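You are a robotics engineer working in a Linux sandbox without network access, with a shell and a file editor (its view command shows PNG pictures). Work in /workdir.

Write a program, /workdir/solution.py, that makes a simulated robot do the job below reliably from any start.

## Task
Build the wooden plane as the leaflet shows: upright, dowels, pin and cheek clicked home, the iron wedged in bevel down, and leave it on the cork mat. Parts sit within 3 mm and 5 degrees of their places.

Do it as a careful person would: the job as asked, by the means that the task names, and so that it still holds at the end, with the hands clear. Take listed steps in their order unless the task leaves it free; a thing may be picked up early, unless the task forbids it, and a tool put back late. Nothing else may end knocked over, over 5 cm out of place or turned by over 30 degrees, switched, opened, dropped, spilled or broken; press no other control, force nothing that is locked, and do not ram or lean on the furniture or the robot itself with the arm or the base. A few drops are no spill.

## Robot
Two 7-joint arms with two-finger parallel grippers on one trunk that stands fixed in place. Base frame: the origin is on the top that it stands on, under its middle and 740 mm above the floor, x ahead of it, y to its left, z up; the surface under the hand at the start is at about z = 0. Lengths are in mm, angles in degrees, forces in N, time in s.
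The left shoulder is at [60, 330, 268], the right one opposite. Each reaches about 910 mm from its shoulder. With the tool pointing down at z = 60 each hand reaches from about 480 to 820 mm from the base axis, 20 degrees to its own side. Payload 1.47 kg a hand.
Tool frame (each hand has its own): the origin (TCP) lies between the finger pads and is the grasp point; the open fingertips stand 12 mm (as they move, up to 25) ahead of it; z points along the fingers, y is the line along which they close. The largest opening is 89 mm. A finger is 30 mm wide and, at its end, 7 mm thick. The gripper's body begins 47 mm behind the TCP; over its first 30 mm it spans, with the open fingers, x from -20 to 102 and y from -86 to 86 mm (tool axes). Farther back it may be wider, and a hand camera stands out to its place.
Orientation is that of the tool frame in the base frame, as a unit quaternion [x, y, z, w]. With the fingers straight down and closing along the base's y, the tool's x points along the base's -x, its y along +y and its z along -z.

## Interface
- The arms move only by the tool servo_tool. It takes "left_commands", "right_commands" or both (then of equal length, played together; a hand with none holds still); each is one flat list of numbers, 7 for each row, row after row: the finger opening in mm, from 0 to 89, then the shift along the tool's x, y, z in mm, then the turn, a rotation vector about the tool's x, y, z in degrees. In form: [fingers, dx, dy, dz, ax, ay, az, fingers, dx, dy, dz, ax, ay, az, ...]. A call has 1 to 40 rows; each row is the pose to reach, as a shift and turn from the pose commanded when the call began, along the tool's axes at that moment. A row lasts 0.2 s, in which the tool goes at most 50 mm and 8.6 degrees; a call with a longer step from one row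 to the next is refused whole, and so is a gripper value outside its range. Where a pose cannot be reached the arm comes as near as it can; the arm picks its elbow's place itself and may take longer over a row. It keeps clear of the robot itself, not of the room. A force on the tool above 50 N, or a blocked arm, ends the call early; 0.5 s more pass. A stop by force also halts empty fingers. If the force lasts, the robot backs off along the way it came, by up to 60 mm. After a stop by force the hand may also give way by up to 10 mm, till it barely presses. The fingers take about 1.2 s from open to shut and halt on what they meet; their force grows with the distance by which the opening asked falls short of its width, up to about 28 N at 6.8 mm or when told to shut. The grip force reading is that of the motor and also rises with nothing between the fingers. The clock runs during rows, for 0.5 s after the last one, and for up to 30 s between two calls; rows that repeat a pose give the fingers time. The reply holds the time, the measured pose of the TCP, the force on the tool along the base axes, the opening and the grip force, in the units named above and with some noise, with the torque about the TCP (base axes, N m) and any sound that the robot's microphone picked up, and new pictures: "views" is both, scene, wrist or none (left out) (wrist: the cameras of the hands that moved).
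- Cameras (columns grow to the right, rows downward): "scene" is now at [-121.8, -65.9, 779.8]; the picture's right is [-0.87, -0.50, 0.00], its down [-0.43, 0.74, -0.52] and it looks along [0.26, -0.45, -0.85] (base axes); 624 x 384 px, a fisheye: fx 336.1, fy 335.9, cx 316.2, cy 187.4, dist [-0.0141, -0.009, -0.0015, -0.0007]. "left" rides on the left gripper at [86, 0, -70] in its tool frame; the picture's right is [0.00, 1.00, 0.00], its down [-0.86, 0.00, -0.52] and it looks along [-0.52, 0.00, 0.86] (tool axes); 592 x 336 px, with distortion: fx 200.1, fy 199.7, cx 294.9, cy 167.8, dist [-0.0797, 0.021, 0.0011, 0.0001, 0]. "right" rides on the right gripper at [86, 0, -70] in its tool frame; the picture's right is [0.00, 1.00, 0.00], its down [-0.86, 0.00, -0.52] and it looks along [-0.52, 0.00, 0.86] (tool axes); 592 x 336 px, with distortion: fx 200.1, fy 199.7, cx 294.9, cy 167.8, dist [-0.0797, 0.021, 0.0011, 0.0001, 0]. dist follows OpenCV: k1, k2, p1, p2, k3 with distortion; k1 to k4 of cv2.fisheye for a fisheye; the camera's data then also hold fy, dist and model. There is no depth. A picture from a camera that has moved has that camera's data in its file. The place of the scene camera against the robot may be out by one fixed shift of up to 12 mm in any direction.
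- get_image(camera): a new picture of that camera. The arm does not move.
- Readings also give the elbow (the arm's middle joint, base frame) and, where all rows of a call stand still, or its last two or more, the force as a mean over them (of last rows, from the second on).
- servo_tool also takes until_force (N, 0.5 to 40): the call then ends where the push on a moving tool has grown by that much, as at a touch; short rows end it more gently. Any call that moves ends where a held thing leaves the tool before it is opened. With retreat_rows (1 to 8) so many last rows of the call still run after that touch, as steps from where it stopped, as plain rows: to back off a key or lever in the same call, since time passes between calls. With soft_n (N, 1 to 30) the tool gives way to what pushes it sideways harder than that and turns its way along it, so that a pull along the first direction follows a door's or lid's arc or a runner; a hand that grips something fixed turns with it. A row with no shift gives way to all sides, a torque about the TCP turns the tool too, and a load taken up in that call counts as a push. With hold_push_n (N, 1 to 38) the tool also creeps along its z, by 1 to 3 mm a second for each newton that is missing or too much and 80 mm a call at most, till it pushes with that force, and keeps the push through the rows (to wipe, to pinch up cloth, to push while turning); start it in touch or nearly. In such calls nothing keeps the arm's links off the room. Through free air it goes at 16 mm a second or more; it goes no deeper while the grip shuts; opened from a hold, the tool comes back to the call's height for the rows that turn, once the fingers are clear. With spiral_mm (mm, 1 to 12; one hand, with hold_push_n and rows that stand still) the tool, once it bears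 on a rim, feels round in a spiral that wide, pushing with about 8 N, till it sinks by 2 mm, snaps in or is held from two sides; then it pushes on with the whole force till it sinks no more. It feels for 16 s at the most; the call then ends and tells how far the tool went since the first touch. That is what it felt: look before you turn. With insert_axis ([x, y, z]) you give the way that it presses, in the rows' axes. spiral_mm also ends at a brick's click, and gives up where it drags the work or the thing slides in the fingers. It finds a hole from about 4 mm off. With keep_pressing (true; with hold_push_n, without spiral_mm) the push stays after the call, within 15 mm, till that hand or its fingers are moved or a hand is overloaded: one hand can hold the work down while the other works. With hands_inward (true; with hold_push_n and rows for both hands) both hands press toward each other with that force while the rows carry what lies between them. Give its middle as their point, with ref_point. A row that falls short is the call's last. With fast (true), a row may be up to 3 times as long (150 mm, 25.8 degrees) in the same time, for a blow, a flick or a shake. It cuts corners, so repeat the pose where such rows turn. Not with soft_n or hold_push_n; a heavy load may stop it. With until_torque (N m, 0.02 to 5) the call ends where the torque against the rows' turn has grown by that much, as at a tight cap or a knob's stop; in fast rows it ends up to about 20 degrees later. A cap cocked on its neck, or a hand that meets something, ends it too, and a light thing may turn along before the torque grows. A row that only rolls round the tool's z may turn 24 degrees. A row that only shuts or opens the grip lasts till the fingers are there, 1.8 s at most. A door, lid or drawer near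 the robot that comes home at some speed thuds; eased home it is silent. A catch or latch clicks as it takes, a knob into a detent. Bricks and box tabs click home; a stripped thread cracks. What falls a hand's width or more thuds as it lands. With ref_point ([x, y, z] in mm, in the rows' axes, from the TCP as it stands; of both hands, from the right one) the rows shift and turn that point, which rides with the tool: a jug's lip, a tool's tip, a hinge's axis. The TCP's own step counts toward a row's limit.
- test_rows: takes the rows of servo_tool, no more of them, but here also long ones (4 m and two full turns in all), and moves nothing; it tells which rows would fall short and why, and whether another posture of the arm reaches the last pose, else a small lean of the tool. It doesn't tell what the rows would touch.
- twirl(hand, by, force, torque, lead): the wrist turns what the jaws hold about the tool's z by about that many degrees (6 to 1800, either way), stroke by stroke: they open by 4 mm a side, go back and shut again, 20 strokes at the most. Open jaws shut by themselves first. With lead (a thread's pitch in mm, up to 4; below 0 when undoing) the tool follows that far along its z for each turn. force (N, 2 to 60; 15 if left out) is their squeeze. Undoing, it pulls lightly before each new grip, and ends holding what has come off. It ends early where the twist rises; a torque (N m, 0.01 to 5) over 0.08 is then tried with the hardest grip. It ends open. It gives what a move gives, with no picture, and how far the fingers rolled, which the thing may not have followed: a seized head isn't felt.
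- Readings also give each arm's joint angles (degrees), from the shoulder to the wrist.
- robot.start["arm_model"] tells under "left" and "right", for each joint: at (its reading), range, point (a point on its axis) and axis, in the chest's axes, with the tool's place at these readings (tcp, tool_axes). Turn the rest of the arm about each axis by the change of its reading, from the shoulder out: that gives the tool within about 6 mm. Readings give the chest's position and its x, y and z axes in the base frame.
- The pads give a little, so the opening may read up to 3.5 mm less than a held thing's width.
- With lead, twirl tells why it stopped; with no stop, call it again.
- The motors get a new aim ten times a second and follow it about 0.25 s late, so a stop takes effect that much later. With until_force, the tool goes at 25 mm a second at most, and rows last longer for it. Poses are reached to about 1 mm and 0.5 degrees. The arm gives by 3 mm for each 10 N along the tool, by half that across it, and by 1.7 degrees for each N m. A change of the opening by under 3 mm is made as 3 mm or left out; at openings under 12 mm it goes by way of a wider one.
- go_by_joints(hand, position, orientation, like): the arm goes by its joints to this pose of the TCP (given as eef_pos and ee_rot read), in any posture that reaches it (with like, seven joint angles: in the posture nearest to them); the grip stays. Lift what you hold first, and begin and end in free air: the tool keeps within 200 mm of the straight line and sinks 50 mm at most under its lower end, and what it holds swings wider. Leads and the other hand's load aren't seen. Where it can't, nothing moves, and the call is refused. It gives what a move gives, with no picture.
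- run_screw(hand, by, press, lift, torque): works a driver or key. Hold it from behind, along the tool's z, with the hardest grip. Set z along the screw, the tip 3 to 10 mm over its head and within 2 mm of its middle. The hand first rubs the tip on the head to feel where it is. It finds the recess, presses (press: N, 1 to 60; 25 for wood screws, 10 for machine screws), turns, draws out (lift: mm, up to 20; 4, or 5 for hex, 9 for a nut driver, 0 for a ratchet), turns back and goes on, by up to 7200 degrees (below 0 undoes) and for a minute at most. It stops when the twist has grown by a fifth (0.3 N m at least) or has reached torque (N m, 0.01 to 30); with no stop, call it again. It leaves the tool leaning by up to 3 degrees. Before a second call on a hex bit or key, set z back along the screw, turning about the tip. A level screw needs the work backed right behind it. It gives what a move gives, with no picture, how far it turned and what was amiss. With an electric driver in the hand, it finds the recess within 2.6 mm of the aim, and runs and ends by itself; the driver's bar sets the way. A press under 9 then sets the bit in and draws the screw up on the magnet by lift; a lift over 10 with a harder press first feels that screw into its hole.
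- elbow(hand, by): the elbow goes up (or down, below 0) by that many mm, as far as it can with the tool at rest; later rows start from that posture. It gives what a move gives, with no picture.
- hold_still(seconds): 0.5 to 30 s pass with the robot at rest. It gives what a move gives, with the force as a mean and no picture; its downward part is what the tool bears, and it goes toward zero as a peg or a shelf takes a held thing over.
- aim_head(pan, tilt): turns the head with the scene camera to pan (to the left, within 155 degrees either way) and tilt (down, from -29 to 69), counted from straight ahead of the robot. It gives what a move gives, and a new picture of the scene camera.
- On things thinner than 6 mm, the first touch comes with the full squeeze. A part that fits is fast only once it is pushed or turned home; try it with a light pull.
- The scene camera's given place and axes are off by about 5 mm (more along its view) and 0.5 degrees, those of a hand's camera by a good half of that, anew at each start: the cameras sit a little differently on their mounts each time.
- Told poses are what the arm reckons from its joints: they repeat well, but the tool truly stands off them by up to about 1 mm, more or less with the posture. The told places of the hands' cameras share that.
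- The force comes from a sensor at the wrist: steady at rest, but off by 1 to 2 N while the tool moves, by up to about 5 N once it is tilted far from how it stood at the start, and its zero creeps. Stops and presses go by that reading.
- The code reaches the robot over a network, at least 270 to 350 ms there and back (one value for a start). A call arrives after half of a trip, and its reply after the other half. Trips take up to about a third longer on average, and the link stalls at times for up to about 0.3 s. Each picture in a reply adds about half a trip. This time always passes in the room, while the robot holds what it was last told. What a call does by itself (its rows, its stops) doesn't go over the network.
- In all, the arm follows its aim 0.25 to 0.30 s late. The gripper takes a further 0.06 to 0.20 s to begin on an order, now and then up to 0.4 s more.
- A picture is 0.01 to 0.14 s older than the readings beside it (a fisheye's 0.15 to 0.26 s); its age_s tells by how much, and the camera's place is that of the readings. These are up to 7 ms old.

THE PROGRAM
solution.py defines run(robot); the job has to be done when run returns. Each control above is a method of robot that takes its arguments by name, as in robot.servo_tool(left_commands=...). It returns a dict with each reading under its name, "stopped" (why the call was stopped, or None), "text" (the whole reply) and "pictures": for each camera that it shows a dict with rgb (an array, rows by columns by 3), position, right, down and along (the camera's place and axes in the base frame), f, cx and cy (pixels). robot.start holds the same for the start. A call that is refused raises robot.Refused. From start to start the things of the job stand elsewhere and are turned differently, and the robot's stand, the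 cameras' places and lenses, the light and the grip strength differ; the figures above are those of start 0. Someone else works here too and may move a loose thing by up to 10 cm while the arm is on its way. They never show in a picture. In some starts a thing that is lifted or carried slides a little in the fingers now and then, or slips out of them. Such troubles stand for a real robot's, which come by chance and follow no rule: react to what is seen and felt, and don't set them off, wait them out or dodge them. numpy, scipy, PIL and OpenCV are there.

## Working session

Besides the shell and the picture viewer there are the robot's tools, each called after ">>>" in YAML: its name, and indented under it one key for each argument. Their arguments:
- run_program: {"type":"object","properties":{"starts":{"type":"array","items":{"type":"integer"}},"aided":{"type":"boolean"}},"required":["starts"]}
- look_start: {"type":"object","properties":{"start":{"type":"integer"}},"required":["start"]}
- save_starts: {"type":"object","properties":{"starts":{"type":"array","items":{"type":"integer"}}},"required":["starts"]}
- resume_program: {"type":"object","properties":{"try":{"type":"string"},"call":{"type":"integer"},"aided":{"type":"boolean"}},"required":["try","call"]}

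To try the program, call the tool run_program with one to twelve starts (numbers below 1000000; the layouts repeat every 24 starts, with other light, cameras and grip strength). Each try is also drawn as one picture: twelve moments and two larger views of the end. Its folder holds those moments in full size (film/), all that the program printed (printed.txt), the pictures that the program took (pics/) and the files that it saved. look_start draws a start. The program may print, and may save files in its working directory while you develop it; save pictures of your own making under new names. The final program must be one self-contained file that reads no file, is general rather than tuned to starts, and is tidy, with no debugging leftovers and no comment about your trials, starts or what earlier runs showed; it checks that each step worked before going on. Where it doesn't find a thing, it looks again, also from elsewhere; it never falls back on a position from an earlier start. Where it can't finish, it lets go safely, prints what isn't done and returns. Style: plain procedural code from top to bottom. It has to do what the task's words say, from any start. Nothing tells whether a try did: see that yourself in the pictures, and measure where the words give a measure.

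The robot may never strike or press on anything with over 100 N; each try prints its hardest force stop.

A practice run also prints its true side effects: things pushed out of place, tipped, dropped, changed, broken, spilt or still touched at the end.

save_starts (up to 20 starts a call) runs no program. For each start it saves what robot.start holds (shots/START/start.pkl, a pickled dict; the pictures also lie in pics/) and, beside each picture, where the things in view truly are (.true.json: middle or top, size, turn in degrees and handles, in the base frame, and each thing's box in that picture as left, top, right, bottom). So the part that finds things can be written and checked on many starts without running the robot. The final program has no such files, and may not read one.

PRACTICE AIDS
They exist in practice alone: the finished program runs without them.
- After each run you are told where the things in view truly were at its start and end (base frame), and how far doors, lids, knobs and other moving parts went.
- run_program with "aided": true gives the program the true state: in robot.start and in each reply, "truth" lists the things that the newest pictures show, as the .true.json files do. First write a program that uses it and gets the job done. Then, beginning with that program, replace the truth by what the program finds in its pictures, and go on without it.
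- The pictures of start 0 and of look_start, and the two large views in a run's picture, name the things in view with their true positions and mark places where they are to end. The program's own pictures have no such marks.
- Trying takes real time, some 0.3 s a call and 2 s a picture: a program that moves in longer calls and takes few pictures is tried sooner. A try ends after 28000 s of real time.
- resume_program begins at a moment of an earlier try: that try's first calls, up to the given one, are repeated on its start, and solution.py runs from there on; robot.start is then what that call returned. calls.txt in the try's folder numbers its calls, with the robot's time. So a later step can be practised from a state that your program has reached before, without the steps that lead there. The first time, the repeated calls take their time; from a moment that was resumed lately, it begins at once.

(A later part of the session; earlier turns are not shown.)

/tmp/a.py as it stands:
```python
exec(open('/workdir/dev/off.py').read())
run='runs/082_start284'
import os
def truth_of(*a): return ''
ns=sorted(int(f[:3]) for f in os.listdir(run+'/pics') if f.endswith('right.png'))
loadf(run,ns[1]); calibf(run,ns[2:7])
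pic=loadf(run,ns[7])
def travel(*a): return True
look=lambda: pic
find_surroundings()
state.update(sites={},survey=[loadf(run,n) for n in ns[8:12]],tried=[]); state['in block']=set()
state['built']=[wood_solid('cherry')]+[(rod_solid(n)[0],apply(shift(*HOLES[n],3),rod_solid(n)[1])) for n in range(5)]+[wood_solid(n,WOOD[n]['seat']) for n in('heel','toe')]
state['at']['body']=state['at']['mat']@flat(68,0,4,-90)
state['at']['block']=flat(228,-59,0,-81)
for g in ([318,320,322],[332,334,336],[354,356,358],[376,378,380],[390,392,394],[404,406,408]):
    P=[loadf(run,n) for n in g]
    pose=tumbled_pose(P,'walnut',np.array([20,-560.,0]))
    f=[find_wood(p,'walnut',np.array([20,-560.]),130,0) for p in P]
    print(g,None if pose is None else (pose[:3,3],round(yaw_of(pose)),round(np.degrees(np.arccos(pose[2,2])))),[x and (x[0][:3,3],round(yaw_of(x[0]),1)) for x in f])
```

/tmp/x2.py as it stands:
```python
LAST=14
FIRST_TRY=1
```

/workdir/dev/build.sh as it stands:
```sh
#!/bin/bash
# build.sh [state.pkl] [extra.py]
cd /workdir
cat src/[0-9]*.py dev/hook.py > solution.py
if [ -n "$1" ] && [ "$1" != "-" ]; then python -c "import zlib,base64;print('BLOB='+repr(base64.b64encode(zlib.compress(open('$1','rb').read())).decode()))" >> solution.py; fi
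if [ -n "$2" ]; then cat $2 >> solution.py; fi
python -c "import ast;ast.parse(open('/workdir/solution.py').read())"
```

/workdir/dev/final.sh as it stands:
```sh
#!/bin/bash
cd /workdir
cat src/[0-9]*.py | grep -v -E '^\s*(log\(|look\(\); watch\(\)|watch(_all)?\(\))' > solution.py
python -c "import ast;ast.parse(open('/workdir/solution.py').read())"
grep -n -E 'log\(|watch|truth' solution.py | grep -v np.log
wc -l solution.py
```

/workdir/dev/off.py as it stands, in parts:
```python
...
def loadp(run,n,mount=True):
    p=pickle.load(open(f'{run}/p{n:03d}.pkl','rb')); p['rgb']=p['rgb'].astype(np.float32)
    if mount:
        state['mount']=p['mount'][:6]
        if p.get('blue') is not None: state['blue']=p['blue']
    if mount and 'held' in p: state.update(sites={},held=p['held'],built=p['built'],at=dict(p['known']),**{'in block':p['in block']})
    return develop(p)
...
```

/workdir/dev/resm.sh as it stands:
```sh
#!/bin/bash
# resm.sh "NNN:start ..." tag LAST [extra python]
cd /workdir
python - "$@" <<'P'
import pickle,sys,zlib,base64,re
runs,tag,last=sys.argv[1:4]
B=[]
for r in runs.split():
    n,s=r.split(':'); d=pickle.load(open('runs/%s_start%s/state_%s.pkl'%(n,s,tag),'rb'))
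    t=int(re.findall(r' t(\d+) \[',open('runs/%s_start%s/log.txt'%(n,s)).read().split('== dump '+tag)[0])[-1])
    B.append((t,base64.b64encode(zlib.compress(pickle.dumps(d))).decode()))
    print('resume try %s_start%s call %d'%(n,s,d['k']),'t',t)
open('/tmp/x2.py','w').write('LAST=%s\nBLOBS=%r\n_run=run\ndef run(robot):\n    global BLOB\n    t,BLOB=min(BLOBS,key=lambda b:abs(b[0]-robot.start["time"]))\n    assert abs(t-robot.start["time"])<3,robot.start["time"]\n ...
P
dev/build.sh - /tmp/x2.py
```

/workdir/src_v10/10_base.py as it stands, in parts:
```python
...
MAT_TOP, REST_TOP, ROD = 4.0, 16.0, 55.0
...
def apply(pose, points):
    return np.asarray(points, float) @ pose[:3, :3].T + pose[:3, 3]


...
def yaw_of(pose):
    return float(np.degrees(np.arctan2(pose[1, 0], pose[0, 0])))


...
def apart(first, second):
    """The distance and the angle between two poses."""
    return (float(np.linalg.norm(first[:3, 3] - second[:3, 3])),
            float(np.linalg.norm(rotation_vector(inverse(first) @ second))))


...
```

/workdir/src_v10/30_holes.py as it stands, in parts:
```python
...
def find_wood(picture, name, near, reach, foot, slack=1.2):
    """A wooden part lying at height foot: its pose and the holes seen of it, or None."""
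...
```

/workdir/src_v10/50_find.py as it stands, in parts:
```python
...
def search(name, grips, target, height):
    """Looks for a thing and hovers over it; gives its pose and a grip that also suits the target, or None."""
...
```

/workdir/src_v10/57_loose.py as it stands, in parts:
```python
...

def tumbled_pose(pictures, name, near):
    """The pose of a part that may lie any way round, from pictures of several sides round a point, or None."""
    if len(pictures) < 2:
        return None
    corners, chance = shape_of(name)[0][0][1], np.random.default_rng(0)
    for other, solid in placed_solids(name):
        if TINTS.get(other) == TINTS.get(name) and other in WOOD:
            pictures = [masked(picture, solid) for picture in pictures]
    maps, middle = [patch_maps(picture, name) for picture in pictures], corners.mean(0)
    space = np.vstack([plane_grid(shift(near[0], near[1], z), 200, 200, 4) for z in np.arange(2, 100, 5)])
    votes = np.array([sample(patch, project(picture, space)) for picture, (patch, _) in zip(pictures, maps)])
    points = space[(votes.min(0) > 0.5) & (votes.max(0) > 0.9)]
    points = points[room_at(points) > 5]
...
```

```bash
cd /workdir && python - <<'E'
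p='src/57_loose.py'; s=open(p).read()
old='''def tumbled_pose(pictures, name, near):
    """The pose of a part that may lie any way round, from pictures of several sides round a point, or None."""
    if len(pictures) < 2:
        return None
'''
new='''def flat_cheek(pictures, near):
    """The pose of the walnut cheek where its holes, seen from several sides, agree that it lies flat; else None."""
    for foot in (0, MAT_TOP):
        sightings = [find_wood(picture, "walnut", near[:2], 200, foot) for picture in pictures]
        poses = [pose for pose, holes in filter(None, sightings) if len(holes) > 3]
        if len(poses) > 1 and all(max(apart(poses[0], pose)) < 1.5 for pose in poses):
            return poses[0]
    return None


def tumbled_pose(pictures, name, near):
    """The pose of a part that may lie any way round, from pictures of several sides round a point, or None."""
    if len(pictures) < 2:
        return None
    if name == "walnut" and (pose := flat_cheek(pictures, near)) is not None:
        return pose
'''
assert old in s
open(p,'w').write(s.replace(old,new))
E
cat >> /tmp/a.py <<'E'
E
python /tmp/a.py | cut -c1-80; cat > /tmp/b.py <<'E'
exec(open('/workdir/dev/off.py').read())
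import re,os
log=lambda *a:None
for f in sorted(glob.glob('runs/*/log.txt')):
    d=os.path.dirname(f); L=open(f).read().split('\n'); g=[]
    for l in L:
        m=re.match(r'   look (\d+) (\S+)',l)
        if m:
            if 'views_round' in m.group(2): g.append(int(m.group(1)))
            else: g=[]
        elif 'tumbled walnut' in l and g:
            try:
                P=[loadp(d,n) for n in g[-3:]]
            except Exception as e:
                g=[]; continue
            T=[t for p in P for t in p.get('truth') or [] if t['name']=='walnut plane cheek']
            pose=flat_cheek(P,P[0]['tool'][:3,3])
            t=T[0] if T else None
            print(d[5:],g[-3:],'truth',t and (t['centre'],t['yaw'],t['tilt']),'old',re.search(r'tilt \d+',l).group(0),'->',None if pose is None else (apply(pose,[0,26,4.5]).round(1),round(yaw_of(pose))))
            g=[]
E
python /tmp/b.py | cut -c1-170
```

```text
0.12288591445651599 [0.42 1.94 4.63 0.16 0.27 0.25]
[318, 320, 322] (array([ -37.15, -554.69,    0.  ]), -115, 0) [(array([ -37.15, 
[332, 334, 336] (array([ -36.95, -555.13,    0.  ]), -115, 0) [(array([ -36.95, 
[354, 356, 358] (array([ -32.92, -557.08,    0.  ]), -114, 0) [(array([ -32.92, 
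[376, 378, 380] (array([ -29.11, -558.8 ,    0.  ]), -112, 0) [(array([ -29.11, 
[390, 392, 394] (array([ -29.38, -558.88,    0.  ]), -112, 0) [(array([ -29.38, 
[404, 406, 408] (array([ -29.37, -559.04,    0.  ]), -112, 0) [(array([ -29.37, 
051_start4 [68, 69, 70] truth ([154.0, -576.0, 34.0], -96.0, 17) old tilt 24 -> None
051_start4 [73, 74, 75] truth ([160.0, -577.0, 34.0], -96.0, 16) old tilt 22 -> None
051_start4 [81, 82, 83] truth ([-1.0, -574.0, 5.0], -96.0, 0) old tilt 15 -> (array([  -1.3, -573.9,    4.5]), -97)
052_start10 [114, 115, 116] truth ([197.0, -397.0, 9.0], -87.0, 180) old tilt 7 -> None
052_start10 [117, 118, 119] truth ([173.0, -117.0, 5.0], -32.0, 180) old tilt 6 -> None
052_start10 [147, 148, 149] truth ([173.0, -117.0, 5.0], -32.0, 180) old tilt 7 -> None
052_start10 [177, 178, 179] truth ([173.0, -117.0, 5.0], -32.0, 180) old tilt 6 -> None
052_start10 [207, 208, 209] truth ([173.0, -117.0, 5.0], -32.0, 180) old tilt 7 -> None
052_start10 [237, 238, 239] truth ([173.0, -117.0, 5.0], -32.0, 180) old tilt 6 -> None
052_start11 [93, 94, 95] truth ([178.0, -567.0, 28.0], -64.0, 11) old tilt 13 -> None
052_start11 [96, 97, 98] truth ([56.0, -590.0, 5.0], -71.0, 0) old tilt 7 -> (array([  55.6, -589.3,    4.5]), -71)
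052_start9 [85, 86, 87] truth ([54.0, -582.0, 5.0], -77.0, 0) old tilt 9 -> (array([  55.6, -582.3,    4.5]), -77)
052_start9 [89, 90, 91] truth ([63.0, -580.0, 5.0], -77.0, 0) old tilt 9 -> (array([  64.3, -580.3,    4.5]), -78)
052_start9 [93, 94, 95] truth ([72.0, -579.0, 5.0], -78.0, 0) old tilt 9 -> (array([  73.1, -579.2,    4.5]), -78)
052_start9 [97, 98, 99] truth ([81.0, -578.0, 5.0], -78.0, 0) old tilt 8 -> (array([  82.3, -578.4,    4.5]), -78)
052_start9 [101, 102, 103] truth ([91.0, -577.0, 5.0], -78.0, 0) old tilt 9 -> (array([  92.2, -577. ,    4.5]), -78)
053_start14 [83, 84, 85] truth ([190.0, -469.0, 25.0], -90.0, 15) old tilt 15 -> None
053_start14 [86, 87, 88] truth ([37.0, -568.0, 5.0], -101.0, 0) old tilt 11 -> (array([  36.6, -569.6,    4.5]), -102)
053_start14 [90, 91, 92] truth ([41.0, -569.0, 5.0], -100.0, 0) old tilt 11 -> (array([  40.2, -570. ,    4.5]), -101)
053_start14 [94, 95, 96] truth ([41.0, -569.0, 5.0], -100.0, 0) old tilt 11 -> (array([  40.3, -569.9,    4.5]), -101)
053_start14 [98, 99, 100] truth ([41.0, -569.0, 5.0], -100.0, 0) old tilt 11 -> (array([  40.2, -569.8,    4.5]), -101)
053_start18 [58, 59, 60] truth ([112.0, -552.0, 5.0], -95.0, 180) old tilt 10 -> None
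053_start18 [62, 63, 64] truth ([119.0, -553.0, 5.0], -94.0, 180) old tilt 11 -> None
053_start18 [66, 67, 68] truth ([127.0, -553.0, 5.0], -93.0, 180) old tilt 10 -> None
053_start18 [70, 71, 72] truth ([127.0, -553.0, 5.0], -93.0, 180) old tilt 10 -> None
053_start18 [74, 75, 76] truth ([136.0, -554.0, 5.0], -93.0, 180) old tilt 10 -> None
053_start21 [116, 117, 118] truth ([246.0, -495.0, 43.0], -90.0, 14) old tilt 19 -> None
053_start21 [119, 120, 121] truth ([11.0, -573.0, 5.0], -98.0, 0) old tilt 11 -> (array([   9.6, -573.6,    4.5]), -98)
053_start21 [123, 124, 125] truth ([13.0, -573.0, 5.0], -98.0, 0) old tilt 11 -> (array([  11.8, -573.8,    4.5]), -98)
055_start153 [44, 45, 46] truth ([168.0, -325.0, 9.0], -94.0, 180) old tilt 6 -> None
055_start153 [47, 48, 49] truth ([168.0, -325.0, 9.0], -94.0, 180) old tilt 6 -> None
055_start153 [51, 52, 53] truth ([168.0, -325.0, 9.0], -94.0, 180) old tilt 6 -> None
055_start153 [54, 55, 56] truth ([168.0, -325.0, 9.0], -94.0, 180) old tilt 6 -> None
055_start153 [58, 59, 60] truth ([168.0, -325.0, 9.0], -94.0, 180) old tilt 6 -> None
055_start153 [61, 62, 63] truth ([168.0, -325.0, 9.0], -94.0, 180) old tilt 6 -> None
055_start153 [65, 66, 67] truth ([168.0, -325.0, 9.0], -94.0, 180) old tilt 6 -> None
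055_start153 [68, 69, 70] truth ([168.0, -325.0, 9.0], -94.0, 180) old tilt 6 -> None
055_start153 [72, 73, 74] truth ([168.0, -325.0, 9.0], -94.0, 180) old tilt 7 -> None
055_start153 [75, 76, 77] truth ([168.0, -325.0, 9.0], -94.0, 180) old tilt 6 -> None
055_start153 [79, 80, 81] truth ([168.0, -325.0, 9.0], -94.0, 180) old tilt 6 -> None
055_start153 [82, 83, 84] truth ([168.0, -325.0, 9.0], -94.0, 180) old tilt 6 -> None
055_start153 [86, 87, 88] truth ([168.0, -325.0, 9.0], -94.0, 180) old tilt 6 -> None
055_start153 [89, 90, 91] truth ([168.0, -325.0, 9.0], -94.0, 180) old tilt 6 -> None
058_start171 [44, 45, 46] truth ([48.0, -616.0, 5.0], -49.0, 0) old tilt 11 -> (array([  47.7, -615.6,    4.5]), -49)
058_start171 [51, 52, 53] truth ([47.0, -615.0, 5.0], -49.0, 0) old tilt 7 -> (array([  47.5, -614. ,    4.5]), -49)
059_start190 [43, 44, 45] truth ([38.0, -605.0, 5.0], -83.0, 0) old tilt 11 -> (array([  36.7, -603.7,    4.5]), -83)
059_start190 [50, 51, 52] truth ([34.0, -603.0, 5.0], -81.0, 0) old tilt 8 -> (array([  32.8, -601.7,    4.5]), -81)
059_start190 [54, 55, 56] truth ([43.0, -602.0, 5.0], -81.0, 0) old tilt 9 -> (array([  41.6, -601.4,    4.5]), -81)
066_start205 [44, 45, 46] truth ([117.0, -522.0, 7.0], -98.0, 1) old tilt 10 -> (array([ 116.7, -521.4,    4.5]), -98)
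066_start205 [49, 50, 51] truth ([125.0, -523.0, 7.0], -96.0, 1) old tilt 10 -> (array([ 124.6, -522.3,    4.5]), -96)
066_start205 [54, 55, 56] truth ([134.0, -525.0, 7.0], -94.0, 1) old tilt 10 -> (array([ 134.4, -524.4,    4.5]), -94)
067_start220 [44, 45, 46] truth ([73.0, -593.0, 5.0], -93.0, 0) old tilt 10 -> (array([  73.8, -592.4,    4.5]), -94)
067_start220 [49, 50, 51] truth ([83.0, -595.0, 5.0], -93.0, 0) old tilt 11 -> (array([  82.7, -594.2,    4.5]), -93)
067_start220 [54, 55, 56] truth ([91.0, -596.0, 5.0], -94.0, 0) old tilt 11 -> (array([  90.9, -595.2,    4.5]), -94)
067_start220 [59, 60, 61] truth ([99.0, -597.0, 5.0], -94.0, 0) old tilt 11 -> (array([  99.3, -596.3,    4.5]), -94)
067_start220 [64, 65, 66] truth ([107.0, -597.0, 5.0], -93.0, 0) old tilt 10 -> (array([ 106.6, -597. ,    4.5]), -93)
067_start220 [69, 70, 71] truth ([115.0, -598.0, 5.0], -91.0, 0) old tilt 9 -> (array([ 114.8, -598. ,    4.5]), -91)
067_start220 [74, 75, 76] truth ([122.0, -598.0, 5.0], -89.0, 0) old tilt 9 -> (array([ 122.6, -597.8,    4.5]), -89)
```

```bash
cd /workdir && ls runs/067_start220/*.pkl runs/066_start205/*.pkl | grep state_set; grep -E "====" runs/067_start220/log.txt | sed -n 10,24p; dev/resm.sh "067:220 066:205" set09_0 9 'FIRST_TRY=1
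_restore=restore
def restore(robot,blob):
    _restore(robot,blob); state["step"]-=1
'
```

```text
runs/066_start205/state_set09_0.pkl
runs/066_start205/state_set09_1.pkl
runs/066_start205/state_set09_2.pkl
runs/067_start220/state_set09_0.pkl
runs/067_start220/state_set09_1.pkl
runs/067_start220/state_set09_2.pkl
runs/067_start220/state_set09_3.pkl
runs/067_start220/state_set09_4.pkl
runs/067_start220/state_set09_5.pkl
runs/067_start220/state_set09_6.pkl
==== STEP 8 fit the toe block
==== STEP 9 put on the walnut cheek
==== SETBACK the part slipped out of the fingers
==== SETBACK the fingers did not close on the part
==== SETBACK the fingers did not close on the part
==== SETBACK the fingers did not close on the part
==== SETBACK the fingers did not close on the part
==== SETBACK the fingers did not close on the part
==== SETBACK the fingers did not close on the part
==== STEP 10 click the walnut cheek home
==== STEP 11 roll the body upright
==== STEP 12 set the body square on the mat
==== STEP 13 put in the iron
==== STEP 14 drive in the wedge
==== DONE
resume try 067_start220 call 248 t 503
resume try 066_start205 call 286 t 568
```

>>> resume_program:
  try: "067_start220"
  call: 248
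  aided: true

```text
start 220: the program ran to its end; ended at 601 s after 48 calls; force stops 0; side effects: none; picture: runs/083_start220/film.png
truly, at the start (base frame, mm): cork mat top [165.0, -330.0, 4.0], turned -90.0 degrees; cherry plane cheek middle [223.0, -336.0, 9.0], turned -91.0 degrees; heel block middle [142.0, -94.0, 20.0], turned -83.0 degrees; toe block middle [56.0, -136.0, 20.0], turned -64.0 degrees; thick plane iron middle [246.0, -566.0, 18.0], turned -72.0 degrees; plane wedge middle [180.0, -588.0, 21.0], turned -72.0 degrees; plane dowel middle [289.0, -50.0, 36.0], turned -67.0 degrees; plane dowel middle [302.0, -81.0, 36.0], turned -67.0 degrees; plane dowel middle [329.0, -144.0, 36.0], turned -67.0 degrees; plane dowel middle [342.0, -175.0, 36.0], turned -67.0 degrees; brass cross pin middle [316.0, -112.0, 36.0], turned -67.0 degrees; walnut plane cheek middle [0.0, -573.0, 5.0], turned -94.0 degrees; dowel block middle [316.0, -112.0, 12.0], turned -67.0 degrees; ribbed rest middle [213.0, -577.0, 8.0], turned -72.0 degrees; raised panel middle [225.0, 108.0, 9.0], turned -90.0 degrees; raised panel middle [225.0, 200.0, 9.0], turned -90.0 degrees
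truly, at the end (base frame, mm): cork mat top [165.0, -330.0, 4.0], turned -90.0 degrees; cherry plane cheek middle [264.0, -338.0, 9.0], turned -90.0 degrees; heel block middle [265.0, -300.0, 33.0], turned -90.0 degrees; toe block middle [264.0, -399.0, 33.0], turned -90.0 degrees; thick plane iron middle [246.0, -566.0, 18.0], turned -72.0 degrees; plane wedge middle [180.0, -588.0, 21.0], turned -72.0 degrees; plane dowel middle [262.0, -266.0, 35.0], turned -90.0 degrees; plane dowel middle [254.0, -312.0, 35.0], turned -90.0 degrees; plane dowel middle [252.0, -392.0, 35.0], turned -63.0 degrees; plane dowel middle [268.0, -414.0, 35.0], turned -59.0 degrees; brass cross pin middle [273.0, -344.0, 35.0], turned -90.0 degrees; walnut plane cheek middle [264.0, -338.0, 58.0], turned -90.0 degrees; wooden plane leaflet middle [454.0, -451.0, 133.0], turned -77.0 degrees; dowel block middle [316.0, -112.0, 12.0], turned -67.0 degrees; ribbed rest middle [213.0, -577.0, 8.0], turned -72.0 degrees; panelled door leaflet middle [479.0, 420.0, 133.0], turned -90.0 degrees
```

```bash
cd /workdir && grep -E "====|grasp|found|costs" runs/083_start220/log.txt | cut -c1-200 | head -40; echo; grep -E "====|grasp|found|costs|level" runs/067_start220/log.txt | sed -n '/SETBACK the part slipped/,$p' | cut -c1-200 | head -14
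```

```text
==== STEP 9 put on the walnut cheek
   costs [ 7.95 32.66  6.85  0.93  6.67 20.16 80.54]
   costs [ 7.98 16.17  9.54  7.13]
   found walnut [  47.69 -591.02    0.  ] -93.47 ERR [0.64 0.41] -0.5
   costs [0.]
   found body [ 236.31 -337.57    4.  ] -90.06 ERR [-0.69 -0.59] -0.1
   costs [ 7.94 15.99  9.52  7.14]
   found walnut [  47.59 -591.18    0.  ] -93.49 ERR [0.54 0.24] -0.5
276 move<grasp<lower_wood  t551 [73.7, -592.4, 78.9] F [0.6, -0.2, 0.3] w 67.6 q -25 -57 -69 163 -61 64 50  
277 feel<grasp<lower_wood {'until_force': 8} t556 [74.0, -592.9, 23.6] F [0.5, 0.0, 0.4] w 67.6 q -17 -50 -86 164 -73 53 55  
278 set_fingers<grasp<lower_wood  t558 [74.0, -592.9, 23.6] F [0.2, -0.1, 0.5] w 52.0 q -17 -50 -86 164 -73 53 55  
==== DONE

==== SETBACK the part slipped out of the fingers
   costs [ 7.95 32.66  6.85  0.93  6.67 20.16 80.54]
      level [  47.9  -591.04    0.  ] 0.77
   costs [  3.1    0.4    5.05   6.16   6.22   5.18   8.12  77.34  12.38  12.17  43.02   8.53 131.95   8.63  17.18  32.32 227.15   9.9   11.93 151.73  11.22  29.86  11.45 122.76  35.15   7.56  12.68 2
266 move<grasp<pick_up  t542 [60.3, -591.5, 79.2] F [0.5, 0.0, 0.0] w 65.6 q -33 -66 -75 164 -61 64 40  
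267 feel<grasp<pick_up {'until_force': 8} t547 [69.8, -592.2, 26.2] F [0.5, 0.6, 3.1] w 65.6 q -26 -61 -90 164 -73 54 45  
268 set_fingers<grasp<pick_up  t550 [69.7, -594.3, 29.5] F [-0.8, 0.4, 3.0] w 34.8 q -26 -62 -89 164 -73 55 44 stopped in row 3 : the held thing left the tool; the commanded pose is now the measured o
==== SETBACK the fingers did not close on the part
   costs [ 7.95 32.66  6.85  0.93  6.67 20.16 80.54]
      level [  57.09 -592.9     0.  ] 0.86
   costs [  3.15   4.77   9.65   5.92   4.55   7.47  80.01  11.99  11.78  46.19   8.03 133.33   8.35  17.03  29.83 228.46  10.57  11.6  131.1   10.73  32.99  11.16 123.9   32.51   7.26  12.38 224.87 1
287 move<grasp<pick_up  t590 [69.4, -593.7, 77.9] F [0.8, 0.0, 0.1] w 65.6 q -25 -97 -80 162 -75 90 -128  
288 feel<grasp<pick_up {'until_force': 8} t595 [79.2, -594.2, 26.5] F [0.9, 0.5, 1.5] w 65.6 q -25 -96 -93 163 -88 86 -127 TOUCH 
289 set_fingers<grasp<pick_up  t598 [79.5, -594.6, 28.5] F [1.3, 0.1, 1.3] w 40.4 q -25 -96 -92 163 -87 86 -127 stopped in row 3 : the held thing left the tool; the commanded pose is now the measured 
```

```bash
cd /workdir && bash dev/final.sh; md5sum solution.py; awk 'length>120' solution.py | wc -l; rm -rf src_v11; cp -r src src_v11; cp solution.py src_v11/solution_final.txt; diff src_v10/solution_final.txt solution.py
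```

```text
1709 solution.py
f8d3521de142721545a44bcd147a137a  solution.py
0
1032a1033,1042
> def flat_cheek(pictures, near):
>     """The pose of the walnut cheek where its holes, seen from several sides, agree that it lies flat; else None."""
>     for foot in (0, MAT_TOP):
>         sightings = [find_wood(picture, "walnut", near[:2], 200, foot) for picture in pictures]
>         poses = [pose for pose, holes in filter(None, sightings) if len(holes) > 3]
>         if len(poses) > 1 and all(max(apart(poses[0], pose)) < 1.5 for pose in poses):
>             return poses[0]
>     return None
> 
> 
1036a1047,1048
>     if name == "walnut" and (pose := flat_cheek(pictures, near)) is not None:
>         return pose
```

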